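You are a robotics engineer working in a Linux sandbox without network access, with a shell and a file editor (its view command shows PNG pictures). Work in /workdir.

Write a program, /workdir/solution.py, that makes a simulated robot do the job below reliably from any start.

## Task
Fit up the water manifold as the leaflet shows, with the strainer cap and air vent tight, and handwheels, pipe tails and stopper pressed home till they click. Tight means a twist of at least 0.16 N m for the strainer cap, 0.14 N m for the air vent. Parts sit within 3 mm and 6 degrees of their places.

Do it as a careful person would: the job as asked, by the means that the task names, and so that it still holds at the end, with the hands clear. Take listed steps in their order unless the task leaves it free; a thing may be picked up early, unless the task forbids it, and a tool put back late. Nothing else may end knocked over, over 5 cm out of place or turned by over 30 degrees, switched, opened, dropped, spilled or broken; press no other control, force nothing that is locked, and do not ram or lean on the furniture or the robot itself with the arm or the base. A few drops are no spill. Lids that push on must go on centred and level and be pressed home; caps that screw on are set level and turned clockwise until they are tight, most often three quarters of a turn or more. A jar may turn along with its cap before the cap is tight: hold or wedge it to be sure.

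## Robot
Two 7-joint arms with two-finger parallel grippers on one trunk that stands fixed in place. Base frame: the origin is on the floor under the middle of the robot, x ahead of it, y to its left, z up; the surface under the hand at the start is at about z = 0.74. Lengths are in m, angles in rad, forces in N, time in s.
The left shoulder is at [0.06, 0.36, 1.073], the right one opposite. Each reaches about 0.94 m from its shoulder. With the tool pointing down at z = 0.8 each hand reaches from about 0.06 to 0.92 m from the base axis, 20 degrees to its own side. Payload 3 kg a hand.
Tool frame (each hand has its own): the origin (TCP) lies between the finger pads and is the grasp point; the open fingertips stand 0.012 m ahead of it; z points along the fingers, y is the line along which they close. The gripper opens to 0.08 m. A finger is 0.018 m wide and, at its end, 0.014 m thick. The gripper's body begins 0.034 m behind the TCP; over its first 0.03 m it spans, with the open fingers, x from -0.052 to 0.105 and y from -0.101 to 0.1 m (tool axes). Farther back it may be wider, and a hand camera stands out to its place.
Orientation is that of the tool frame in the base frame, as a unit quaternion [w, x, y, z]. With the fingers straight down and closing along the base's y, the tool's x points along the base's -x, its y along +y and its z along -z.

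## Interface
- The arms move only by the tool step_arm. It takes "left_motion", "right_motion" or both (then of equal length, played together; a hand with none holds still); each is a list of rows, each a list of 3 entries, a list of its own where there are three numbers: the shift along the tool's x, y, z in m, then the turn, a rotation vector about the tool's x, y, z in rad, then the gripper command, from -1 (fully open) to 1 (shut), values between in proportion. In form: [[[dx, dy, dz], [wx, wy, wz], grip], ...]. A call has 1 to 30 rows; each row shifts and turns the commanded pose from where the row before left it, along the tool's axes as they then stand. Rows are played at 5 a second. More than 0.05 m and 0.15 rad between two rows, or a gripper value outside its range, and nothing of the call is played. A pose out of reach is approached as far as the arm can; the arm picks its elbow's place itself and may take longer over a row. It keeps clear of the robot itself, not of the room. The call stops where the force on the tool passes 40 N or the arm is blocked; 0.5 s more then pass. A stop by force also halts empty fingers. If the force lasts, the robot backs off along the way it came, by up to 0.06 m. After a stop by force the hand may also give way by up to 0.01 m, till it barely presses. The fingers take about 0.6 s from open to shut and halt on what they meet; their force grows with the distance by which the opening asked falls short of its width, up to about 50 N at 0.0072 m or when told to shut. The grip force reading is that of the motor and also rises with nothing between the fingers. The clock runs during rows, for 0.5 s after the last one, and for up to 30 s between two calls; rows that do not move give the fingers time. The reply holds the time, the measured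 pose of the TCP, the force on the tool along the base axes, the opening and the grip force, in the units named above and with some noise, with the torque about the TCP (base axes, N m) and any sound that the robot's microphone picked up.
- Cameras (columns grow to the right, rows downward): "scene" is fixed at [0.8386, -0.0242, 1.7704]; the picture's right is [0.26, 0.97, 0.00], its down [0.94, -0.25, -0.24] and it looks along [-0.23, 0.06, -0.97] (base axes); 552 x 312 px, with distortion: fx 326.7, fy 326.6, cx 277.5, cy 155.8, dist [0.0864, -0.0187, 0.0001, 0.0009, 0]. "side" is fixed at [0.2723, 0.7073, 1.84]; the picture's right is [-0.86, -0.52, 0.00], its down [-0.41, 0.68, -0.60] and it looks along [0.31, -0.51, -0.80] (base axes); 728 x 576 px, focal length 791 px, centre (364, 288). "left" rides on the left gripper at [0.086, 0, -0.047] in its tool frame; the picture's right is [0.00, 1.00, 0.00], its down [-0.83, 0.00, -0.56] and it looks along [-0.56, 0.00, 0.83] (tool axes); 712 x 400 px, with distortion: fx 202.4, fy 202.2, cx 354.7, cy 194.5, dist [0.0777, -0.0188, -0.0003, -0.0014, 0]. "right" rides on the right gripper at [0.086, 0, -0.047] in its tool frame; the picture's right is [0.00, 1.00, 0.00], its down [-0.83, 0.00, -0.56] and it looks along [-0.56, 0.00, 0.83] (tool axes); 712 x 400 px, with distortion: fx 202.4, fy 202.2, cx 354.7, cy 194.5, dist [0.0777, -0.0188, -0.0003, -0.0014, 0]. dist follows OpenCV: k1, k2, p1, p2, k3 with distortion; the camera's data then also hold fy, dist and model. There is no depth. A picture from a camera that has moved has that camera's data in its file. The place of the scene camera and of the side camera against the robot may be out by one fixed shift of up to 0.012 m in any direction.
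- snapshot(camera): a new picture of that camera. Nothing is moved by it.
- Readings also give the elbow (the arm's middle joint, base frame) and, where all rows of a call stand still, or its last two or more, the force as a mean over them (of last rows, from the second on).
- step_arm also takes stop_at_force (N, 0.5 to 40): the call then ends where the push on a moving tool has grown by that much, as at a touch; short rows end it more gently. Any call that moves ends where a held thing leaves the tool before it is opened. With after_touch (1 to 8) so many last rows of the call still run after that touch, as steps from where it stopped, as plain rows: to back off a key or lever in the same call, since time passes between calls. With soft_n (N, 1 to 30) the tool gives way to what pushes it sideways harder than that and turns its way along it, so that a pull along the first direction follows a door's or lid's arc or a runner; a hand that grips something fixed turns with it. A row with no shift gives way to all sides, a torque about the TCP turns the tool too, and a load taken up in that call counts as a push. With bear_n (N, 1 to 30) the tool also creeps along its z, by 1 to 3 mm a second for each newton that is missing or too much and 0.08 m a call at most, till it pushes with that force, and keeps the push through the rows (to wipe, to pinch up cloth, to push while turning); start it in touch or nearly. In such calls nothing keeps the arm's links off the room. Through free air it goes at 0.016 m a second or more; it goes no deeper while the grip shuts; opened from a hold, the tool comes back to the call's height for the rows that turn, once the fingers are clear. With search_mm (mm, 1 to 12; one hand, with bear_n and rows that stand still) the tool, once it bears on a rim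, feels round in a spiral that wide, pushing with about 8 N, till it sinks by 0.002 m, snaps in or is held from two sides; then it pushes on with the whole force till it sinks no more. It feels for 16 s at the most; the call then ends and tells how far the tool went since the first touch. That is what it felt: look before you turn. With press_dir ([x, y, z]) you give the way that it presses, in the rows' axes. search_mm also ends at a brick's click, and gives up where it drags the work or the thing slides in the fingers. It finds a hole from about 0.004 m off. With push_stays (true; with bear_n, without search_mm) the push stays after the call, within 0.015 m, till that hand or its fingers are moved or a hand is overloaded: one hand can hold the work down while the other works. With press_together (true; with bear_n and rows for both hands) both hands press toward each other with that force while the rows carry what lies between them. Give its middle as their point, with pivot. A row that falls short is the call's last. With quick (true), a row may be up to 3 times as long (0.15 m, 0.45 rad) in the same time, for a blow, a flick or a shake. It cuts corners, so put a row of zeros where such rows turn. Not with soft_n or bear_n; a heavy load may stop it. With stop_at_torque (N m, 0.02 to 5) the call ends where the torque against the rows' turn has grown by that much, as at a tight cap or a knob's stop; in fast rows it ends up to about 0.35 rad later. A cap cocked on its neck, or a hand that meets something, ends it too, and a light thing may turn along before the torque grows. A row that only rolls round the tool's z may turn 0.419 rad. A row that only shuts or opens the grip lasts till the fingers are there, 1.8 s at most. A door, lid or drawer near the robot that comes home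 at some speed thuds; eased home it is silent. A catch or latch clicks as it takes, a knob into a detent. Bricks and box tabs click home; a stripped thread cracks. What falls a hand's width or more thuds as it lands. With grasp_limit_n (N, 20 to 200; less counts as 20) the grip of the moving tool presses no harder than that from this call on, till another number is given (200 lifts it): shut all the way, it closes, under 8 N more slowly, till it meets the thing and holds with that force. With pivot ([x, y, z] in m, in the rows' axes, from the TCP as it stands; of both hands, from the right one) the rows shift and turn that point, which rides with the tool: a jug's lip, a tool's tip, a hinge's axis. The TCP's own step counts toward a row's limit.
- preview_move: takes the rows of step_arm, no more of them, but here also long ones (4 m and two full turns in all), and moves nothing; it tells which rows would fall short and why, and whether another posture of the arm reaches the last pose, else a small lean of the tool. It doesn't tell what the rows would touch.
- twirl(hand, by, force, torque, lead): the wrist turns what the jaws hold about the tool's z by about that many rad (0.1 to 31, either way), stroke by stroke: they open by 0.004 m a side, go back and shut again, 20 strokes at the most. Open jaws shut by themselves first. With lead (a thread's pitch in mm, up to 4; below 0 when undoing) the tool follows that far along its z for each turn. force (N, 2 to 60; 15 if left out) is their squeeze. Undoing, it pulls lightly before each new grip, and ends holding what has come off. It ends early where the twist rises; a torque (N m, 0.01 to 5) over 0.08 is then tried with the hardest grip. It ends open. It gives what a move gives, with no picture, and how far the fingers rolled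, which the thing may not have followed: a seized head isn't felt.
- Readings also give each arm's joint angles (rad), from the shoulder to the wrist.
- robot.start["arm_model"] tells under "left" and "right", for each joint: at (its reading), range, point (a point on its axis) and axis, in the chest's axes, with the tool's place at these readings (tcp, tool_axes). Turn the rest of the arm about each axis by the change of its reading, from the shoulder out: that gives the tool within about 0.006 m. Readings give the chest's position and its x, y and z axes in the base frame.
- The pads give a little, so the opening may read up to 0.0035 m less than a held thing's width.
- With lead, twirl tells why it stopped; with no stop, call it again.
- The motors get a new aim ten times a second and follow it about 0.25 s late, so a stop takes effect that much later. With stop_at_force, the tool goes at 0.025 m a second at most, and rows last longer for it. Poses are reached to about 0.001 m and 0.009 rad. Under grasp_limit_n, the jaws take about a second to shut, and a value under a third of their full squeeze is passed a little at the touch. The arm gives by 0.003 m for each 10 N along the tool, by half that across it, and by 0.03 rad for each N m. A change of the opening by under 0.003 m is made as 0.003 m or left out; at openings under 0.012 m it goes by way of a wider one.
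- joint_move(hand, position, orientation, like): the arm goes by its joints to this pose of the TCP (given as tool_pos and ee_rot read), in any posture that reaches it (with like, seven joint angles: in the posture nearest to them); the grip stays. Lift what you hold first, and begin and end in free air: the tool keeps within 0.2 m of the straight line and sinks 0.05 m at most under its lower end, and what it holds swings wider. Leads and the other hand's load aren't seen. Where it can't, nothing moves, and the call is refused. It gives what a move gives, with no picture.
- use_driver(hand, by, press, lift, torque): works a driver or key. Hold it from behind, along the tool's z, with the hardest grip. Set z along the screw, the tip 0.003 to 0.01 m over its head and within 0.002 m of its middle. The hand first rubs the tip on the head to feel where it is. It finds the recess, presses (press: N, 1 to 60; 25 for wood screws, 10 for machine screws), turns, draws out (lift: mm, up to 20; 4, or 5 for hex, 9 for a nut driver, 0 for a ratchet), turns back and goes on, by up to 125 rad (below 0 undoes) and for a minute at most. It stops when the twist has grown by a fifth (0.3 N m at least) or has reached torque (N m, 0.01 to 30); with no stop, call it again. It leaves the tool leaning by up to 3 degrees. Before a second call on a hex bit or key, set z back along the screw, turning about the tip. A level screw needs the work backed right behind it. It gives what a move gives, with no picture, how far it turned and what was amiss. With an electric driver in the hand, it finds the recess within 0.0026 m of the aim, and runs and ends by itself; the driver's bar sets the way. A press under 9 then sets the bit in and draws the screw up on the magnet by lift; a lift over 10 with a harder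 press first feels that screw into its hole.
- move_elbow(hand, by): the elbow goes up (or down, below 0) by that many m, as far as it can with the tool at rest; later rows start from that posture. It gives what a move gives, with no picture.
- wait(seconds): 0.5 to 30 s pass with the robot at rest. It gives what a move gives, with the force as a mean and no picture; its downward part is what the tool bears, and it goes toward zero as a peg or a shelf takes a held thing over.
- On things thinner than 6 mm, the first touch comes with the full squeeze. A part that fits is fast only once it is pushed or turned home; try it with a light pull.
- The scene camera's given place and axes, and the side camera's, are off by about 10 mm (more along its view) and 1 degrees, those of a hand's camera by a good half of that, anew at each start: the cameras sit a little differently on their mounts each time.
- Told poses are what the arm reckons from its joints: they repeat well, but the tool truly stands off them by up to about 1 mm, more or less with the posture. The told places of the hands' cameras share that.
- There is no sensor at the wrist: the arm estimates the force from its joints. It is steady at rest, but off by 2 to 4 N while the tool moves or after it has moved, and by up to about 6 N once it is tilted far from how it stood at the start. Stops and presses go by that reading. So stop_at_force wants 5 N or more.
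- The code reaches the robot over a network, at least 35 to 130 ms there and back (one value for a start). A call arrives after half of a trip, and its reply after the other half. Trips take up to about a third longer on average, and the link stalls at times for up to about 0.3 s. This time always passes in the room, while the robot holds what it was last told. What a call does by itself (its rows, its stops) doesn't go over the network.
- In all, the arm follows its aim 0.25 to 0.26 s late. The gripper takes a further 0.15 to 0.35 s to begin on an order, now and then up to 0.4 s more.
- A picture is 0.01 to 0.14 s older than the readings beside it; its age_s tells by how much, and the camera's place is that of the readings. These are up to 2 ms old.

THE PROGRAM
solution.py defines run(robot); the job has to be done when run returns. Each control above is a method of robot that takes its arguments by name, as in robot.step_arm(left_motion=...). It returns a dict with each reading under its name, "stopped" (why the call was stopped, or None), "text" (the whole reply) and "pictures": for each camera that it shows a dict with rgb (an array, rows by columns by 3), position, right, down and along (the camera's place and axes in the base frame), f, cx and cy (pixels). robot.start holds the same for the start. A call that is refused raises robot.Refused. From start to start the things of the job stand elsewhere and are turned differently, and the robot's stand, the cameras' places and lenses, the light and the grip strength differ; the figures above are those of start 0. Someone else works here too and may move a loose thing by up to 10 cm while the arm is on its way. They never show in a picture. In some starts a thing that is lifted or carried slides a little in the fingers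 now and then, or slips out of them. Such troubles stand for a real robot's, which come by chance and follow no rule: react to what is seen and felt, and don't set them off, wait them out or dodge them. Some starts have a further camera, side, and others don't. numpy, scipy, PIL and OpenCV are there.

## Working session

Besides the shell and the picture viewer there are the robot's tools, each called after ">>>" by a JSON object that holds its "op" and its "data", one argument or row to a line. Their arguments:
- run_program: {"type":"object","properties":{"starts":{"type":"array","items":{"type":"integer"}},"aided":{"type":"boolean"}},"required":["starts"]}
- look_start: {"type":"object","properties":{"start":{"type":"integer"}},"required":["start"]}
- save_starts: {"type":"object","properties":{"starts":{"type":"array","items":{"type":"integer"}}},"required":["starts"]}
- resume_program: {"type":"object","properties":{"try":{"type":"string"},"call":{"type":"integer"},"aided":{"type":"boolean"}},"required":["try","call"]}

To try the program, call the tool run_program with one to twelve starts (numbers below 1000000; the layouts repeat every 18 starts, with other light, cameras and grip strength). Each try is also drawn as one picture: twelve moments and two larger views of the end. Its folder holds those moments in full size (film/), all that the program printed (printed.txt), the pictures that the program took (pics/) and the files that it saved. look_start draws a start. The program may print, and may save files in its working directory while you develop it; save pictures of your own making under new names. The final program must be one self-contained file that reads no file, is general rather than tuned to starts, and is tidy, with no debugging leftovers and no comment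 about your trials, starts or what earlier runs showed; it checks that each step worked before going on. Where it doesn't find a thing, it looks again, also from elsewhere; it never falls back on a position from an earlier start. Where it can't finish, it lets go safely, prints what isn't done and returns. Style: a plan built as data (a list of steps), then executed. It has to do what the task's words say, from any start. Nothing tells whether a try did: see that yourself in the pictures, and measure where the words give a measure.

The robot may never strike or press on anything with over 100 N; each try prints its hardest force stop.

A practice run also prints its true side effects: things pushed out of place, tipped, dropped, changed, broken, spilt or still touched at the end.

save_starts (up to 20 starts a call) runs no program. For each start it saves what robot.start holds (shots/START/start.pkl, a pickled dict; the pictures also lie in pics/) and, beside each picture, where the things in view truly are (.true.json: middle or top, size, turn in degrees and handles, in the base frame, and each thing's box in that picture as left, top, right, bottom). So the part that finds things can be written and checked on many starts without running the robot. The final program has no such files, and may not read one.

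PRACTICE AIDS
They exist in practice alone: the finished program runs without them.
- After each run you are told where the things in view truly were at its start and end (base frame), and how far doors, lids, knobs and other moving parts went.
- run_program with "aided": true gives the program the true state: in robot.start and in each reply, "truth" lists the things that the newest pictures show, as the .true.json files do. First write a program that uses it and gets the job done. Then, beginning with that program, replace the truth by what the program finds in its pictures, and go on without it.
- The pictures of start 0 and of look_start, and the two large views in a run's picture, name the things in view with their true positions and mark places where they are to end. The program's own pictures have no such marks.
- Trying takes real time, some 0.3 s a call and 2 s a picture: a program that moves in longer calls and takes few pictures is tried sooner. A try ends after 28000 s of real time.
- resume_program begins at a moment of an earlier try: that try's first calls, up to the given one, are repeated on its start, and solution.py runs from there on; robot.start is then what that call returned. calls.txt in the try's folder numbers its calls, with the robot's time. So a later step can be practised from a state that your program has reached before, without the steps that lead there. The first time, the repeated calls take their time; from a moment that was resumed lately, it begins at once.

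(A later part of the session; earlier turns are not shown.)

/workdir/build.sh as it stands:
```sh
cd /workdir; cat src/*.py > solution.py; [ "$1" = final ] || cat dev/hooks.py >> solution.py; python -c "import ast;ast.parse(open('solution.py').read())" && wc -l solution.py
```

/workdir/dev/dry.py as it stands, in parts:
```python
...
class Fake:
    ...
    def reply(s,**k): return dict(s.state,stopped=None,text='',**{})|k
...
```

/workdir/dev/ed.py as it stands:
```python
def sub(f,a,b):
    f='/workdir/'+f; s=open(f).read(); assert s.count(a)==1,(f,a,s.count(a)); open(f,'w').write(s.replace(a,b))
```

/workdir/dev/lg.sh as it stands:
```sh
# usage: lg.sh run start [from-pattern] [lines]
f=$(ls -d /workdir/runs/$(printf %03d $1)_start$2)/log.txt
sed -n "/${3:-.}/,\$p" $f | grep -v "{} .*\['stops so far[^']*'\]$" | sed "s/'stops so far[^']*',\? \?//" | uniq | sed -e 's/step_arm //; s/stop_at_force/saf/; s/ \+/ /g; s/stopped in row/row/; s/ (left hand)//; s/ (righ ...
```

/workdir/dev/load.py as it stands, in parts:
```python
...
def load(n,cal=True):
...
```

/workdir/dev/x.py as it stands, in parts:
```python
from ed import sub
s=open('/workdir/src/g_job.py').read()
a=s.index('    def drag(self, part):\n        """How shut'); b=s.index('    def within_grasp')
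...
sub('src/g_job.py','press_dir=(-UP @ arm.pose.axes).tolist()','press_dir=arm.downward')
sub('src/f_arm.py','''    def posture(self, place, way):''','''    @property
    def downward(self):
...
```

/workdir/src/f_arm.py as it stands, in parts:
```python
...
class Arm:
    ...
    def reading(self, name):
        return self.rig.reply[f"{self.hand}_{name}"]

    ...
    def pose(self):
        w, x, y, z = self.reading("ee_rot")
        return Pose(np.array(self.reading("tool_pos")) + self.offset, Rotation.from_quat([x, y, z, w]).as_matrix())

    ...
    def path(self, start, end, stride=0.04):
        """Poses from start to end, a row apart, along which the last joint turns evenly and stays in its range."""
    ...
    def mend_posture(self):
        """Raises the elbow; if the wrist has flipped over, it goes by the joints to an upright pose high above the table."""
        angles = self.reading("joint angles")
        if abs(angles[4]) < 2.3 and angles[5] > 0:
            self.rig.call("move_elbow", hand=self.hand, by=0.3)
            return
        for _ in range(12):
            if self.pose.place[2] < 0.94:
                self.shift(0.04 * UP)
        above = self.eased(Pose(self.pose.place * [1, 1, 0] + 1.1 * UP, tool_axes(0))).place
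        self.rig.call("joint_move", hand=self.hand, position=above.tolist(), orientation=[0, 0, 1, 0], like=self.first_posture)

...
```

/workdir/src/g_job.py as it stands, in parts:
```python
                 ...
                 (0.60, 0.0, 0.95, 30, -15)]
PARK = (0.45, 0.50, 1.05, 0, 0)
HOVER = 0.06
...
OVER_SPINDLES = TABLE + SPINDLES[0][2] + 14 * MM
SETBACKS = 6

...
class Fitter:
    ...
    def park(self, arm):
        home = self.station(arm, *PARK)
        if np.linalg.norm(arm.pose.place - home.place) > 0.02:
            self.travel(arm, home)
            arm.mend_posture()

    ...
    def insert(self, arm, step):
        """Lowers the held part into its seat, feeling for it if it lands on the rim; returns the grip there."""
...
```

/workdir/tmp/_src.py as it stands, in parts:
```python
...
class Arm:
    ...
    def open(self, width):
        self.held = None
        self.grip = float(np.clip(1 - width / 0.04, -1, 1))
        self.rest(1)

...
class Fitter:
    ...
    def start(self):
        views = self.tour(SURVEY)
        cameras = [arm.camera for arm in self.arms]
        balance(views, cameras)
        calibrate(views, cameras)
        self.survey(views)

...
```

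>>> {"op": "resume_program", "data": {
  "try": "039_start155",
  "call": 47
}}

```text
start 155: the program ran to its end; ended at 2040 s after 744 calls; force stops 3, the hardest at 40 N; side effects: none; picture: runs/043_start155/film.png
truly, at the start (base frame, m): water manifold middle [0.711, -0.053, 0.776], turned -91.0 degrees; strainer middle [0.77, 0.315, 0.776], turned -90.0 degrees; strainer cap middle [0.77, 0.245, 0.763], turned -90.0 degrees; air vent middle [0.869, 0.144, 0.754], turned 121.0 degrees; handwheel middle [0.61, 0.193, 0.761], turned -99.0 degrees; pipe tail middle [0.68, -0.484, 0.798], turned -96.0 degrees; handwheel middle [0.695, 0.31, 0.761], turned -90.0 degrees; pipe tail middle [0.614, -0.346, 0.798], turned -96.0 degrees; handwheel middle [0.668, 0.396, 0.753], turned -58.0 degrees; pipe tail middle [0.694, -0.355, 0.798], turned -96.0 degrees; handwheel middle [0.711, 0.233, 0.761], turned -167.0 degrees; blanking stopper middle [0.655, -0.413, 0.759], turned -85.0 degrees; valve parts board middle [0.705, 0.25, 0.744], turned -90.0 degrees; pipe board middle [0.687, -0.414, 0.752], turned -96.0 degrees
truly, at the end (base frame, m): water manifold middle [0.71, -0.053, 0.776], turned -91.0 degrees; strainer middle [0.747, 0.066, 0.792], turned 101.0 degrees; strainer cap middle [0.747, 0.066, 0.812], turned -93.0 degrees; air vent middle [0.743, -0.179, 0.822], turned -7.0 degrees; handwheel middle [0.746, 0.014, 0.816], turned -41.0 degrees; pipe tail middle [0.676, 0.015, 0.834], turned -106.0 degrees; handwheel middle [0.745, -0.034, 0.816], turned -62.0 degrees; pipe tail middle [0.675, -0.033, 0.834], turned -88.0 degrees; handwheel middle [0.745, -0.082, 0.816], turned -29.0 degrees; pipe tail middle [0.675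, -0.081, 0.834], turned -97.0 degrees; handwheel middle [0.744, -0.13, 0.816], turned -129.0 degrees; blanking stopper middle [0.478, 0.028, 0.75], turned -124.0 degrees; orange work t-shirt middle [0.662, -0.669, 0.784], its own corners (two of the hem, then the upper outer ends) [[0.67, -0.762, 0.743], [0.644, -0.658, 0.742], [0.791, -0.749, 0.752], [0.603, -0.737, 0.741]], the middle of its top edge [0.694, -0.558, 0.745], 12% lying open; pipe board middle [0.687, -0.414, 0.752], turned -96.0 degrees
Setback: the blue pipe tail is no longer between the fingers; trying again.
Setback: the left hand did not get hold of the blue pipe tail; trying again.
Setback: the stopper is no longer between the fingers; trying again.
Setback: the stopper is no longer between the fingers; trying again.
Setback: the left hand did not get to its pose (None); trying again.
Setback: the stopper is no longer between the fingers; trying again.
Stopping: the stopper is no longer between the fingers.
Not fitted: stopper.
```

```bash
cd /workdir; W=190 bash dev/lg.sh 43 155 "= blue pipe tail" 200 | grep -v "mm ->\|depth ->\|see_in_seat\|survey $" | grep -v "saf': \(6\|25\|38\|10\)}.*\[\]$" | cut -c1-190 | head -130
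```

```text
[266|881] fit ==================== blue pipe tail
[271|894] confirm -> w50 True [ 678.76 -483.52 747.84] 
[271|894] take right blue pipe tail [ 678.8 -483.5 827.8] yaw -0 tilt 0.0 cost 0.8 w 15/31
[274|903] . right {'saf': 9} [ 679.1 -482.9 828.8] F [-0.4, -2.9, 0.7] o 0.031 []
[277|908] . right {} [ 679.2 -211.7 960.7] F [-1.5, -2.3, 0.0] o 0.0 ['heard: thud', 'row 12: the held thing left the tool; the commanded pose is now the measured one']
Setback: the blue pipe tail is no longer between the fingers; trying again.
[313|978] survey -> manifold [709.65 -54.74 740. ] stopper [656.0, -415.0, 760.0]; blue pipe tail [710.0, -311.0, 755.0]; green pipe tail [613.0, -347.0, 798.0]; yellow pipe tail [692.0, -35
[313|978] fit ==================== green pipe tail
[316|998] confirm -> w65 True [ 616.64 -349.97 747.98] 
[316|998] take right green pipe tail [ 616.6 -350. 828. ] yaw -50 tilt 0.0 cost 1.1 w 15/31
[319|1006] . right {'saf': 9} [ 617.4 -348.8 827.7] F [-1.3, -3.2, 1.1] o 0.031 []
[323|1013] check_hold -> w66 ok hold [ 4.05 0.85 80.2 ] z[-0.05 -0. -1. ] 
[326|1020] . right {'saf': 6} [675.8 -34.4 865.1] F [-0.2, -1.6, 2.3] o 0.0148 ['row 10 FORCE']
[327|1022] . right {'saf': 25} [677.8 -35.6 863.5] F [-0.9, -3.8, 1.7] o 0.0148 ['heard: snap', 'row 9 FORCE']
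[332|1028] fit ==================== yellow pipe tail
[335|1039] confirm -> w68 True [ 693.04 -354.47 747.9 ] 
[335|1039] take right yellow pipe tail [ 693. -354.5 827.9] yaw -40 tilt 0.0 cost 0.7 w 15/31
[338|1049] . right {'saf': 9} [ 692.5 -354.2 828. ] F [-1.8, -2.7, 1.2] o 0.0307 []
[339|1050] . right {} [ 693.6 -354.1 828.9] F [-1.2, -2.9, 0.7] o 0.0148 ['row 1: the force on the tool passed its limit at 40 N (the readings are from after the stop); the commanded pose is
[342|1054] check_hold -> w69 ok hold [ 0.31 0.65 81.19] z[-0. 0. -1.] 
[345|1061] . right {'saf': 6} [674.2 -82.6 866.2] F [-0.1, -2.3, 2.1] o 0.0148 ['row 10 FORCE']
[346|1064] . right {'saf': 25} [674.9 -81.5 864.9] F [-1.3, -1.7, 1.5] o 0.0148 ['heard: snap', 'row 8 FORCE']
[351|1070] fit ==================== blue pipe tail
[356|1081] confirm -> w72 True [ 673.03 -342.36 754.43] z[ 0.74 0.67 -0.01] 
[356|1081] take right blue pipe tail [ 710.1 -308.8 762. ] yaw 42 tilt 0.0 cost 1.8 w 15/31
[359|1091] . right {'saf': 9} [ 711.9 -308.9 762.4] F [-0.8, -1.8, 1.1] o 0.0313 []
[361|1093] put_down right for right
[363|1103] check_hold -> w73 ok hold [50.56 -0. 7.98] z[-1. 0. 0.01] 
[364|1106] . right {'saf': 5} [540. 85. 755.5] F [-1.2, -2.8, 1.7] o 0.0136 ['row 12 FORCE']
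[366|1109] put_down -> [540. 84.5 815.7] yaw 40 tilt 0.4
[371|1116] confirm -> w75 True [500.6 51.58 746.43] z[ 0.77 0.64 -0. ] 
[371|1116] take right blue pipe tail [522.1 69.6 754. ] yaw 40 tilt 0.2 cost 2.0 w 15/31
[374|1126] . right {'saf': 9} [523.1 70.3 754.4] F [-0.5, -1.6, 0.8] o 0.0313 []
[376|1129] hand_over right
[376|1129] handing -> [530. 14.9 905.3] yaw 90 tilt 45.2 take [ 0. 0. 80.] yaw 180 tilt 0.0
[378|1136] . left {} [ 450.3 501.1 1049.6] F [-1.2, -1.3, 0.6] o 0.0609 ['heard: thud', 'row 1: the held thing left the tool; the commanded pose is now the measured one']
Setback: the left hand did not get hold of the blue pipe tail; trying again.
[421|1225] survey -> manifold [708.89 -55.37 740. ] stopper [655.0, -416.0, 759.0]; blue pipe tail [533.0, 99.0, 747.0]
[421|1225] fit ==================== blue pipe tail
[426|1248] confirm -> w91 True [529.8 48.29 745.65] z[ 0.01 1. -0.01] 
[426|1248] take right blue pipe tail [530. 76.4 754.1] yaw 90 tilt 0.7 cost 2.1 w 15/31
[429|1259] . right {'saf': 9} [530.5 76.9 754.3] F [-0.5, -2.3, 0.6] o 0.031 []
[431|1261] hand_over right
[431|1261] handing -> [530. 13.6 905.8] yaw 90 tilt 44.9 take [ 0. 0. 80.] yaw -180 tilt 0.0
[441|1287] put_down left for right
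[443|1293] check_hold -> w92 ok hold [-0.02 0.04 80.26] z[-0. -0. -1.] 
[444|1297] . left {'saf': 5} [539. -24.1 819.3] F [-0.4, -2.5, 2.5] o 0.0148 ['row 13 FORCE']
[446|1300] put_down -> [539.3 -24.6 880. ] yaw 20 tilt 0.2
[449|1305] confirm -> w93 True [538.73 -25.04 739.82] 
[449|1305] take left blue pipe tail [538.9 -25. 819.8] yaw 20 tilt 0.2 cost 0.7 w 15/31
[452|1315] . left {'saf': 9} [539. -24.4 820.2] F [0.2, -2.8, 2.1] o 0.0313 []
[456|1321] check_hold -> w94 ok hold [ 0.08 0.15 80.64] z[ 0. -0. -1.] 
[459|1328] . left {'saf': 6} [676.1 14.9 865.7] F [-0.6, -2.8, 2.5] o 0.0148 ['row 9 FORCE']
[460|1330] . left {'saf': 25} [676.7 15.2 864.3] F [-2.0, -1.0, 1.3] o 0.0148 ['heard: snap', 'row 10 FORCE']
[465|1336] fit ==================== stopper
[472|1352] confirm -> w97 True [ 646.54 -433.17 758.08] z[ 0.41 0.91 -0.03] 
[472|1352] take right stopper [ 655.5 -414.7 764.5] yaw -24 tilt 5.0 cost 4.0 w 41/57
[475|1368] . right {'saf': 9} [ 655.7 -414.4 764.9] F [-0.6, -2.3, 1.3] o 0.0574 []
[477|1371] put_down right for right
[479|1375] check_hold -> w98 ok hold [ 0.28 -20.48 6.3 ] z[-0. 1. 0.03] 
[480|1378] . right {'saf': 5} [ 756.1 -442.4 764.3] F [-0.4, -2.4, 1.5] o 0.04 ['row 13 FORCE']
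[482|1381] put_down -> [ 756.2 -443.9 824.5] yaw -20 tilt 0.2
[487|1391] confirm -> w100 True [ 745.46 -464. 754.33] z[0.26 0.96 0.12] 
[487|1391] take right stopper [ 747.6 -456.3 763.1] yaw 75 tilt 7.0 cost 2.1 w 15/31
[490|1402] . right {'saf': 9} [ 748.3 -456.1 763.2] F [-0.9, -1.6, 2.8] o 0.031 []
[492|1405] hand_over right
[492|1405] handing -> [530.7 0.6 891.9] yaw 90 tilt 45.0 take [ 0. 0. 37.] yaw 5 tilt 0.0
[502|1430] put_down left for right
[505|1442] check_hold -> w101 ok hold [ 0. 0. 37.] z[ 0. 0. -1.] 
[506|1446] . left {'saf': 5} [562.8 -36.1 774.9] F [-1.2, -1.7, 2.0] o 0.0209 ['row 14 FORCE']
[508|1448] put_down -> [563.6 -36.6 835.5] yaw 0 tilt 0.3
[517|1478] confirm -> w104 False [493.83 60.93 745.57] z[ 0.56 -0.82 0.16] 
[523|1494] confirm -> w106 True [493.13 60.2 745.23] z[ 0.58 -0.79 0.19] 
[523|1494] take right stopper [514.7 30.9 754. ] yaw 126 tilt 0.0 cost 1.4 w 22/38
[526|1506] . right {'saf': 9} [515.4 31.5 753.8] F [-0.5, -3.3, 2.5] o 0.0377 []
[528|1508] put_down right for right
[530|1519] check_hold -> w107 ok hold [-36.56 0. 8.48] z[ 0.98 -0. -0.18] 
[531|1522] . right {'saf': 5} [477.4 137.9 753.2] F [-0.3, -2.2, 2.4] o 0.0206 ['row 13 FORCE']
[533|1525] put_down -> [476.7 137.5 813.2] yaw -20 tilt 1.9
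[539|1539] confirm -> w109 True [511.2 122.64 745.68] z[-0.94 0.31 0.14] 
[539|1539] take right stopper [503.9 125.1 755.3] yaw 162 tilt 8.0 cost 2.2 w 15/31
[542|1551] . right {'saf': 9} [505.1 125.2 755.3] F [-0.4, -2.9, 1.9] o 0.0304 []
[544|1553] hand_over right
[544|1553] handing -> [530.1 -0.1 891.9] yaw 90 tilt 44.8 take [ 0. 0. 37.] yaw 1 tilt 0.0
[553|1575] . right {} [ 510.1 -186.8 986. ] F [-1.1, -1.7, 1.0] o 0.0284 ['heard: thud, thud', 'row 6: the held thing left the tool; the commanded pose is now the measured one']
[556|1581] put_down left for right
Setback: the stopper is no longer between the fingers; trying again.
[594|1664] survey -> manifold [708.99 -55.54 740. ] stopper [526.0, 120.0, 750.0]
[594|1664] fit ==================== stopper
[599|1685] confirm -> w125 True [523.3 99.55 745.28] z[0.01 0.99 0.15] 
[599|1685] take right stopper [523.3 107.1 755.3] yaw 90 tilt 8.5 cost 3.2 w 15/31
[602|1697] . right {'saf': 9} [523.4 108. 755.4] F [-1.2, -2.2, 1.8] o 0.0307 []
[604|1700] hand_over right
[604|1700] handing -> [530. 0.4 892.8] yaw 90 tilt 44.7 take [ 0. 0. 37.] yaw -0 tilt 0.0
[614|1726] put_down left for right
[615|1732] . left {} [541.9 1.7 905.8] F [-1.3, -0.8, 2.6] o 0.0 ['heard: thud', 'row 12: the held thing left the tool; the commanded pose is now the measured one']
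Setback: the stopper is no longer between the fingers; trying again.
[649|1801] survey -> manifold [708.99 -55.47 740. ] stopper [540.0, -42.0, 748.0]
[649|1801] fit ==================== stopper
[656|1827] confirm -> w141 True [536.76 -21.67 747.39] z[ 0.24 -0.96 0.15] 
[656|1827] take left stopper [545.7 -57.2 754. ] yaw -76 tilt 0.0 cost 0.9 w 22/38
[659|1840] . left {'saf': 9} [545.3 -56.4 753.8] F [-0.2, -1.3, 1.3] o 0.0374 []
[661|1843] put_down left for left
[662|1851] . left {} [531.4 -88.4 799. ] F [1.5, -0.8, -0.2] o 0.0206 ['left hand out of reach, approached as far as the arm can: row 4 (row 4: joint 1, 2 at its end (1 is at the shoulder); 
[664|1853] . left {} [531.3 -88.5 798.8] F [1.5, 0.1, 0.0] o 0.0206 ['left hand out of reach, approached as far as the arm can: row 2 (row 2: joint 1, 2 at its end (1 is at the shoulder); sh
[666|1855] . left {} [530.7 -89.4 799.8] F [0.8, 1.0, 0.2] o 0.0206 ['left hand out of reach, approached as far as the arm can: row 2 (row 2: joint 1, 2 at its end (1 is at the shoulder); sh
[668|1858] . left {} [530.2 -89. 799.7] F [0.3, 1.0, 0.2] o 0.0206 ['left hand out of reach, approached as far as the arm can: row 2 (row 2: joint 1, 2 at its end (1 is at the shoulder); sho
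Setback: the left hand did not get to its pose (None); trying again.
[670|1860] put_down left for left
[671|1868] . left {} [529.3 -89.8 829.9] F [1.0, -2.0, 1.7] o 0.0206 ['left hand out of reach, approached as far as the arm can: row 2 (row 2: joint 1, 2 at its end (1 is at the shoulder); s
[673|1870] . left {} [529.6 -89.5 829.5] F [0.6, -1.4, 1.0] o 0.0206 ['left hand out of reach, approached as far as the arm can: row 2 (row 2: joint 1 at its end (1 is at the shoulder); shor
[675|1872] . left {} [529.6 -89.5 829.5] F [0.5, -1.4, 1.0] o 0.0206 ['left hand out of reach, approached as far as the arm can: row 2 (row 2: joint 1 at its end (1 is at the shoulder); shor
[677|1874] . left {} [529.6 -89.5 829.5] F [0.6, -1.4, 1.0] o 0.0206 ['left hand out of reach, approached as far as the arm can: row 2 (row 2: joint 1 at its end (1 is at the shoulder); shor
[679|1877] . left {'saf': 6} [530.1 -89.1 792.7] F [0.3, -1.2, 1.8] o 0.0 ['row 2: the held thing left the tool; the commanded pose is now the measured one']
Setback: the stopper is no longer between the fingers; trying again.
[716|1951] survey -> manifold [709.99 -54.98 740. ] stopper [526.0, -28.0, 749.0]
[716|1951] fit ==================== stopper
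[722|1975] confirm -> w157 True [526.55 -47.46 751.04] z[-0.08 1. -0.01] 
[722|1975] take right stopper [525.8 -38.4 754.1] yaw 95 tilt 0.8 cost 2.0 w 15/31
[725|1987] . right {'saf': 9} [526.1 -38.4 754. ] F [-0.2, -2.9, 3.3] o 0.031 []
[727|1990] hand_over right
[727|1990] handing -> [530. 3.8 888.3] yaw 90 tilt 45.0 take [ 0. 0. 37.] yaw 0 tilt 0.0
[737|2017] put_down left for right
[739|2029] . left {} [563.4 -35.5 806. ] F [0.2, -1.4, 2.5] o 0.0 ['row 3: the held thing left the tool; the commanded pose is now the measured one']
Stopping: the stopper is no longer between the fingers.
Not fitted: stopper.
```

```bash
cd /workdir; awk '$1>=648 && $1<=680' runs/043_start155/joints.txt; grep "^\[662|" runs/043_start155/log.txt | cut -c1-400; python - <<'EOF'
import pickle
s=pickle.load(open('/workdir/shots/0/start.pkl','rb'))
print(s['arm_model']['left']['range'], s['arm_model']['right']['range'])
EOF
for f in runs/0{2[3-5],2[89],3[0-9]}_start*/printed.txt; do n=$(grep -c "no longer between\|did not get hold" $f); [ $n -gt 0 ] && echo -n "$(echo $f | cut -d/ -f2):$n "; done
```

```text
648 right -1.456 -0.447 1.817 2.335 0.403 0.71 1.127 0.68 1.61 10
650 right -0.848 -0.431 0.48 2.525 0.23 1.014 -0.525 0.99 -0.35 0
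651 right -0.663 -0.4 0.307 2.529 0.141 1.0 -0.452 0.99 -0.34 0
652 left 2.262 0.435 -2.637 2.52 0.244 1.023 -0.541 1.0 -0.35 0
653 left 2.859 -1.269 -1.908 1.77 -1.323 1.197 0.052 0.64 -0.62 0
655 left 2.81 -1.108 -1.904 1.841 -1.176 1.161 1.236 0.7 0.59 0
657 left 2.859 -1.358 -1.908 1.74 -1.405 1.213 0.068 0.6 -0.61 0
658 left 2.859 -1.356 -1.908 1.742 -1.405 1.211 0.068 0.6 -0.61 0
659 left 2.861 -1.438 -1.913 1.716 -1.477 1.213 0.058 0.56 -0.63 0
660 left 2.861 -1.438 -1.913 1.716 -1.475 1.211 0.066 0.56 -0.63 0
661 left 2.843 -1.4 -1.874 1.738 -1.438 1.244 0.066 0.6 -0.62 0
662 left 2.857 -1.721 -1.606 1.71 -1.728 1.55 -0.161 0.64 -0.83 0
663 left 2.855 -1.721 -1.606 1.71 -1.728 1.548 -0.159 0.63 -0.83 1
664 left 2.855 -1.721 -1.606 1.71 -1.728 1.548 -0.169 0.63 -0.84 1
665 left 2.855 -1.721 -1.606 1.71 -1.728 1.548 -0.168 0.63 -0.84 1
666 left 2.857 -1.719 -1.604 1.71 -1.726 1.55 -0.168 0.63 -0.84 1
667 left 2.857 -1.719 -1.604 1.71 -1.726 1.55 -0.168 0.63 -0.84 1
668 left 2.857 -1.719 -1.606 1.712 -1.726 1.548 -0.175 0.64 -0.85 1
669 left 2.857 -1.719 -1.606 1.712 -1.726 1.548 -0.175 0.63 -0.85 1
670 left 2.857 -1.616 -1.616 1.723 -1.627 1.524 -0.166 0.68 -0.85 1
671 left 2.857 -1.716 -1.545 1.724 -1.714 1.609 -0.18 0.68 -0.85 0
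672 left 2.857 -1.642 -1.597 1.723 -1.649 1.546 -0.175 0.68 -0.86 1
673 left 2.857 -1.644 -1.597 1.723 -1.649 1.546 -0.175 0.68 -0.86 1
674 left 2.857 -1.644 -1.597 1.723 -1.649 1.546 -0.175 0.68 -0.86 1
675 left 2.857 -1.644 -1.597 1.723 -1.649 1.546 -0.175 0.68 -0.86 1
676 left 2.857 -1.644 -1.597 1.723 -1.649 1.546 -0.175 0.68 -0.86 1
677 left 2.857 -1.644 -1.597 1.723 -1.649 1.546 -0.175 0.68 -0.86 1
678 left 2.857 -1.644 -1.597 1.723 -1.649 1.546 -0.175 0.68 -0.86 1
679 left 2.859 -1.726 -1.616 1.707 -1.733 1.539 -0.185 0.63 -0.86 1
680 left 2.859 -1.726 -1.616 1.707 -1.733 1.539 -0.185 0.62 -0.86 1
[662|1851]     . step_arm left {} [531.4 -88.4 799. ] F [1.5, -0.8, -0.2] o 0.0206 ['left hand out of reach, approached as far as the arm can: row 4 (row 4: joint 1, 2 at its end (1 is at the shoulder); short by 0.02 m and 0.122 rad)']
[[-2.86234, 2.86234], [-1.72788, 1.72788], [-2.86234, 2.86234], [0.10472, 3.03687], [-2.86234, 2.86234], [-0.57596, 3.12414], [-3.64774, 2.07694]] [[-2.86234, 2.86234], [-1.72788, 1.72788], [-2.86234, 2.86234], [0.10472, 3.03687], [-2.86234, 2.86234], [-0.57596, 3.12414], [-3.64774, 2.07694]]
024_start89:1 025_start76:1 025_start81:2 025_start84:1 025_start87:1 028_start102:1 028_start93:2 028_start94:2 028_start96:1 033_start106:2 033_start107:1 033_start110:2 034_start118:2 036_start179:3 037_start134:2 037_start136:1 037_start144:1 037_start176:2 037_start197:1 037_start215:2 039_start155:1 
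```

```bash
cd /workdir; python - <<'EOF'
import glob,numpy as np
for f in sorted(glob.glob('runs/0[34]*_start*/joints.txt')):
    R=[l.split() for l in open(f)]
    for h in ('left','right'):
        A=np.array([[float(r[0])]+list(map(float,r[2:9])) for r in R if r[1]==h])
        if not len(A): continue
        m=(abs(A[:,1])>1.7)|(abs(A[:,3])>2.0)
        if m.any(): print(f.split('/')[1],h,int(m.sum()),'first',A[m][0].tolist(),'last',int(A[m][-1,0]),'max j1',abs(A[:,1]).max())
EOF
awk '$2=="left" && $1>=500 && $1<=655' runs/043_start155/joints.txt | awk 'NR%2==0'
```

```text
030_start6 right 10 first [112.0, -2.515, 0.625, 2.243, 2.505, -0.534, 1.117, 0.086] last 173 max j1 2.829
031_start6 right 10 first [1.0, -2.351, 0.752, 2.115, 2.482, -0.67, 1.204, 0.183] last 33 max j1 2.744
032_start6 right 10 first [1.0, -2.358, 0.756, 2.121, 2.487, -0.675, 1.197, 0.188] last 33 max j1 2.731
033_start103 left 49 first [95.0, -2.499, 0.639, 2.231, 2.501, -0.546, 1.133, 0.096] last 197 max j1 2.813
033_start104 left 3 first [274.0, -2.501, 0.627, 2.229, 2.498, -0.536, 1.124, 0.084] last 349 max j1 2.81
033_start107 left 108 first [149.0, -2.485, 0.632, 2.22, 2.496, -0.552, 1.124, 0.101] last 357 max j1 2.822
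033_start107 right 19 first [543.0, -2.517, 0.621, 2.241, 2.501, -0.529, 1.117, 0.079] last 589 max j1 2.826
033_start108 left 79 first [113.0, -2.519, 0.616, 2.244, 2.501, -0.525, 1.117, 0.072] last 212 max j1 2.672
033_start109 left 46 first [94.0, -2.501, 0.62, 2.227, 2.494, -0.538, 1.121, 0.077] last 202 max j1 2.803
033_start110 left 49 first [94.0, -2.508, 0.62, 2.236, 2.503, -0.536, 1.107, 0.077] last 195 max j1 2.808
033_start111 right 6 first [110.0, 1.794, 0.642, -1.087, 2.189, 0.822, 0.806, -1.756] last 337 max j1 2.697
033_start112 right 4 first [93.0, -2.501, 0.632, 2.225, 2.503, -0.543, 1.119, 0.084] last 122 max j1 2.808
033_start113 right 19 first [261.0, -2.489, 0.642, 2.222, 2.501, -0.553, 1.129, 0.099] last 307 max j1 2.847
033_start114 left 62 first [94.0, -2.512, 0.639, 2.243, 2.508, -0.545, 1.126, 0.098] last 225 max j1 2.826
036_start122 left 3 first [272.0, -2.519, 0.599, 2.248, 2.489, -0.513, 1.115, 0.066] last 346 max j1 2.723
036_start125 right 19 first [335.0, -2.501, 0.628, 2.236, 2.498, -0.538, 1.133, 0.094] last 391 max j1 2.812
036_start143 right 21 first [346.0, -2.512, 0.614, 2.236, 2.499, -0.525, 1.114, 0.077] last 396 max j1 2.824
036_start161 right 19 first [347.0, -2.519, 0.618, 2.246, 2.498, -0.531, 1.119, 0.075] last 402 max j1 2.855
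037_start133 left 48 first [107.0, -2.508, 0.614, 2.238, 2.494, -0.525, 1.124, 0.075] last 206 max j1 2.812
037_start133 right 24 first [304.0, -2.519, 0.618, 2.25, 2.503, -0.529, 1.114, 0.079] last 337 max j1 2.841
037_start134 right 10 first [366.0, -2.517, 0.627, 2.239, 2.506, -0.534, 1.114, 0.079] last 401 max j1 2.826
037_start142 left 23 first [227.0, -2.498, 0.595, 2.241, 2.51, -0.396, 1.086, 0.147] last 327 max j1 2.84
037_start144 left 102 first [120.0, -2.51, 0.609, 2.239, 2.489, -0.524, 1.124, 0.072] last 402 max j1 2.855
037_start158 left 3 first [227.0, -2.573, 0.574, 2.293, 2.501, -0.475, 1.098, 0.038] last 303 max j1 2.786
037_start176 left 28 first [239.0, -2.545, 0.606, 2.269, 2.506, -0.504, 1.108, 0.061] last 298 max j1 2.749
037_start197 right 19 first [378.0, -2.51, 0.614, 2.239, 2.494, -0.527, 1.121, 0.072] last 434 max j1 2.85
037_start233 right 19 first [335.0, -2.508, 0.616, 2.234, 2.498, -0.525, 1.112, 0.07] last 382 max j1 2.822
039_start209 left 51 first [115.0, -2.498, 0.639, 2.222, 2.505, -0.548, 1.122, 0.091] last 219 max j1 2.793
043_start155 left 57 first [577.0, 2.11, 0.48, -2.492, 2.522, 0.333, 1.037, -0.613] last 697 max j1 2.862
043_start155 right 110 first [386.0, -2.499, 0.616, 2.229, 2.494, -0.529, 1.121, 0.079] last 737 max j1 2.827
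504 left 1.361 0.857 -0.761 1.805 0.791 0.815 0.197 0.64 0.67 0
507 left 1.314 0.908 -0.703 1.78 0.824 0.775 0.178 0.59 0.66 0
509 left 0.843 -0.817 -1.052 2.473 -0.733 1.253 0.237 1.0 -0.34 0
546 left -0.031 -0.394 -0.298 2.524 -0.14 1.002 -0.236 0.99 -0.34 0
548 left 0.733 0.222 -0.272 2.278 1.351 0.764 -2.183 0.72 -2.19 45
550 left 0.791 0.295 -0.291 2.238 1.431 0.745 -2.213 0.68 -2.22 45
558 left 1.278 0.691 -0.67 1.84 0.576 0.815 0.311 0.72 0.67 0
560 left 1.309 0.6 -0.717 1.841 0.499 0.888 0.354 0.81 0.66 0
562 left 0.771 0.478 -0.96 1.955 0.272 1.44 -0.347 1.41 -0.08 30
566 left 0.761 0.637 -0.939 1.761 0.85 1.3 0.731 1.08 1.0 20
569 left 0.883 0.559 -0.7 1.754 0.127 1.056 -1.216 1.08 -0.97 15
573 left 1.155 0.518 -0.738 1.785 0.222 1.401 -0.372 1.38 -0.15 25
577 left 2.11 0.48 -2.492 2.522 0.333 1.037 -0.613 0.99 -0.34 0
606 left 2.258 0.438 -2.63 2.525 0.248 1.014 -0.543 0.99 -0.34 0
608 left 2.578 -0.41 -2.063 2.323 0.937 0.433 -1.998 0.71 -2.2 45
610 left 2.628 -0.531 -2.065 2.3 0.859 0.318 -1.957 0.68 -2.24 45
616 left 2.862 -0.485 -2.267 2.217 0.119 0.367 -0.576 0.53 -1.07 27
619 left 2.365 -0.613 -2.327 1.721 -0.49 1.121 0.208 1.04 -0.08 5
623 left 2.534 -0.702 -2.119 1.745 -0.777 1.232 -0.288 1.02 -0.64 10
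626 left 2.8 -0.866 -2.082 1.571 -0.803 1.187 0.883 0.98 0.46 0
630 left 2.335 -0.274 -1.977 2.323 -0.625 0.78 1.854 0.68 1.62 10
633 left 2.271 0.433 -2.644 2.52 0.241 1.021 -0.538 1.0 -0.35 0
653 left 2.859 -1.269 -1.908 1.77 -1.323 1.197 0.052 0.64 -0.62 0
```

```bash
cd /workdir; python - <<'EOF'
import sys; sys.path.insert(0,'dev')
from ed import sub
sub('src/g_job.py','PARK = (0.45, 0.50, 1.05, 0, 0)','PARK = (0.63, 0.50, 1.02, 0, 0)')
sub('src/g_job.py','SETBACKS = 6','SETBACKS = 14')
sub('src/f_arm.py','''"""Raises the elbow; if the wrist has flipped over, it goes by the joints to an upright pose high above the table."""''',
 '''"""Raises the elbow; if shoulder or wrist has flipped over, it goes by the joints to an upright pose high above the table."""''')
sub('src/f_arm.py','if abs(angles[4]) < 2.3 and angles[5] > 0:','if abs(angles[0]) < 2 and abs(angles[4]) < 2.3 and angles[5] > 0:')
EOF
bash build.sh; cat >> solution.py <<'EOF'

_MODEL = {'left': {'point': [[0.06, 0.36, 0.0]]}, 'right': {'point': [[0.06, -0.36, 0.0]]}}
def _run(robot):
    robot.start.setdefault('arm_model', _MODEL)
    f = Fitter(robot)
    for arm in f.arms[::-1]:
        arm.first_posture = [0.026, -0.065, -0.01, 2.08, 0.002, 1.127, 0.019]
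        print(arm.hand, arm.reading('joint angles'))
        try: arm.mend_posture()
        except Trouble as t: print(t)
        print(arm.hand, arm.reading('joint angles'), arm.pose.place, f.rig.reply['time'])
        f.park(arm)
        print(arm.hand, arm.reading('joint angles'), arm.pose.place, f.rig.reply['time'])
EOF
```

```text
2072 solution.py
```

>>> {"op": "resume_program", "data": {
  "try": "043_start155",
  "call": 662
}}

```text
start 155: the program ran to its end; ended at 1598 s after 13 calls; force stops 2, the hardest at 53 N; side effects: crew shirt was pushed out of place; picture: runs/044_start155/film.png
truly, at the start (base frame, m): water manifold middle [0.711, -0.053, 0.776], turned -91.0 degrees; strainer middle [0.77, 0.315, 0.776], turned -90.0 degrees; strainer cap middle [0.77, 0.245, 0.763], turned -90.0 degrees; air vent middle [0.869, 0.144, 0.754], turned 121.0 degrees; handwheel middle [0.61, 0.193, 0.761], turned -99.0 degrees; pipe tail middle [0.68, -0.484, 0.798], turned -96.0 degrees; handwheel middle [0.695, 0.31, 0.761], turned -90.0 degrees; pipe tail middle [0.614, -0.346, 0.798], turned -96.0 degrees; handwheel middle [0.668, 0.396, 0.753], turned -58.0 degrees; pipe tail middle [0.694, -0.355, 0.798], turned -96.0 degrees; handwheel middle [0.711, 0.233, 0.761], turned -167.0 degrees; blanking stopper middle [0.655, -0.413, 0.759], turned -85.0 degrees; valve parts board middle [0.705, 0.25, 0.744], turned -90.0 degrees; pipe board middle [0.687, -0.414, 0.752], turned -96.0 degrees
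truly, at the end (base frame, m): water manifold middle [0.711, -0.054, 0.776], turned -91.0 degrees; strainer middle [0.747, 0.067, 0.792], turned -107.0 degrees; strainer cap middle [0.747, 0.066, 0.812], turned -82.0 degrees; air vent middle [0.869, 0.144, 0.754], turned 121.0 degrees; handwheel middle [0.611, 0.192, 0.761], turned -99.0 degrees; handwheel middle [0.696, 0.309, 0.761], turned -90.0 degrees; pipe tail middle [0.614, -0.352, 0.798], turned -99.0 degrees; handwheel middle [0.668, 0.396, 0.753], turned -58.0 degrees; pipe tail middle [0.698, -0.355, 0.798], turned -94.0 degrees; handwheel middle [0.712, 0.232, 0.761], turned -166.0 degrees; orange work t-shirt middle [0.641, -0.53, 0.783], its own corners (two of the hem, then the upper outer ends) [[0.648, -0.727, 0.742], [0.639, -0.606, 0.741], [0.753, -0.576, 0.747], [0.56, -0.587, 0.741]], the middle of its top edge [0.689, -0.454, 0.809], 18% lying open; pipe board middle [0.687, -0.413, 0.752], turned -96.0 degrees; valve parts board middle [0.706, 0.249, 0.744], turned -90.0 degrees
truly, parts that move: tile snapper lever turns from 0 (shut) to 55 (open) degrees: -0 at the start, -0 to -0 on the way, -0 at the end; green trial tile slides from 0 (shut) to 4 (open) mm: 0 at the start, 0 to 0 on the way, 0 at the end
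right [-2.45, 0.298, -0.593, 0.49, -0.099, 1.639, -2.988]
joint_move was refused: it found no way there; nothing moved
right [-2.45, 0.298, -0.593, 0.49, -0.099, 1.639, -2.988] [-0.49 -0.49  1.61] 1569.7
right [-0.239, 0.096, -0.01, 1.874, 0.003, 1.171, -0.251] [ 0.63 -0.5   1.1 ] 1583.4
left [-2.032, 1.435, 1.096, 2.047, -1.323, 0.763, -2.45]
left [-0.81, 0.0, 0.08, 1.995, -0.003, 1.148, -0.728] [0.47 0.73 1.1 ] 1594.8
left [-0.513, 0.169, 0.284, 1.993, -0.052, 0.984, -0.204] [0.63 0.5  1.02] 1598.3
```

```bash
cd /workdir; head -3 runs/043_start155/calls.txt; sed -n '46,50p' runs/043_start155/calls.txt; tail -2 runs/043_start155/calls.txt; grep -n "^66[0-3] \|^70[89] " runs/043_start155/calls.txt; tail -15 runs/044_start155/calls.txt; cut -c1-200 runs/044_start155/log.txt | head -30
```

```text
1 2.3 s step_arm
2 3.2 s move_elbow
3 4.1 s step_arm
46 116.8 s step_arm
47 119.9 s step_arm
48 121.3 s step_arm
49 124.4 s step_arm
50 124.5 s snapshot
790 2037.8 s step_arm
791 2039.7 s move_elbow
660:660 1725.1 s step_arm
661:661 1726.4 s move_elbow
662:662 1732.3 s step_arm
663:663 1734.0 s step_arm
708:708 1843.2 s step_arm
709:709 1851.3 s step_arm
660 1559.1 s step_arm
661 1560.1 s move_elbow
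662 1569.7 s step_arm
663 1577.1 s step_arm
664 1579.2 s step_arm
665 1583.4 s joint_move
666 1584.6 s step_arm
667 1585.9 s step_arm
668 1587.2 s step_arm
669 1588.5 s step_arm
670 1589.8 s step_arm
671 1591.0 s step_arm
672 1594.8 s joint_move
673 1597.3 s step_arm
674 1598.3 s move_elbow
right [-2.45, 0.298, -0.593, 0.49, -0.099, 1.639, -2.988]
joint_move was refused: it found no way there; nothing moved
right [-2.45, 0.298, -0.593, 0.49, -0.099, 1.639, -2.988] [-0.49 -0.49  1.61] 1569.7
[4|1583]   . joint_move right {'position': [0.6282, -0.5032, 1.1], 'orientation': [0, 0, 1, 0], 'like': [0.026, -0.065, -0.01, 2.08, 0.002, 1.127, 0.019]} [ 628.3 -503.6 1099.6] F [-0.9, -2.9, 0.6] o 
right [-0.239, 0.096, -0.01, 1.874, 0.003, 1.171, -0.251] [ 0.63 -0.5   1.1 ] 1583.4
left [-2.032, 1.435, 1.096, 2.047, -1.323, 0.763, -2.45]
[11|1595]   . joint_move left {'position': [0.4729, 0.7294, 1.1], 'orientation': [0, 0, 1, 0], 'like': [0.026, -0.065, -0.01, 2.08, 0.002, 1.127, 0.019]} [ 472.7  729.6 1099.2] F [1.6, -2.4, -0.5] o 0
left [-0.81, 0.0, 0.08, 1.995, -0.003, 1.148, -0.728] [0.47 0.73 1.1 ] 1594.8
left [-0.513, 0.169, 0.284, 1.993, -0.052, 0.984, -0.204] [0.63 0.5  1.02] 1598.3
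```

View /workdir/runs/044_start155/film.png

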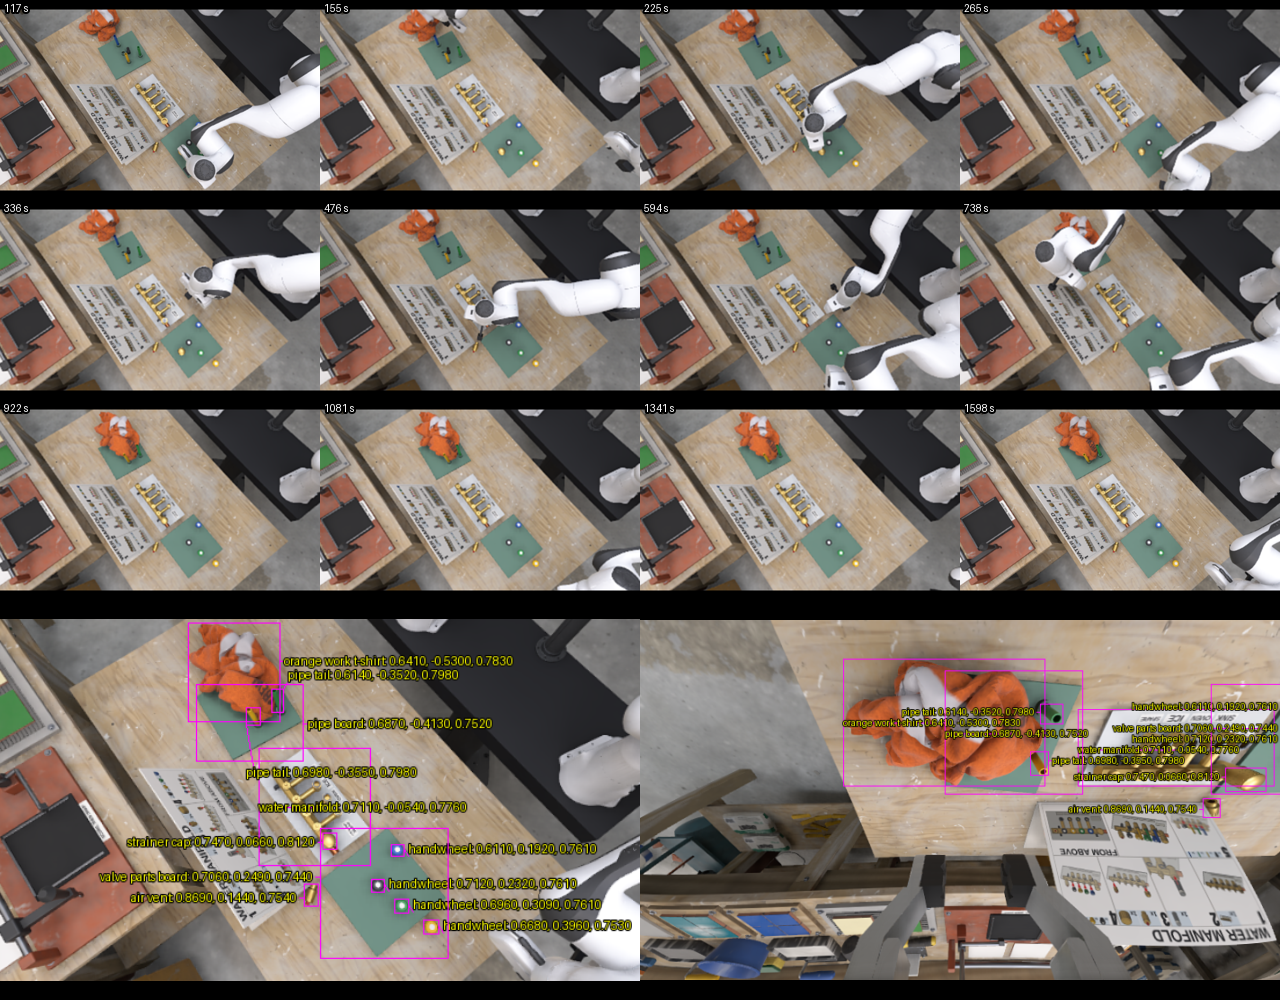

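```bash
cd /workdir; bash build.sh; rm -rf tmp/src_045; cp -r src tmp/src_045
```

```text
2072 solution.py
```

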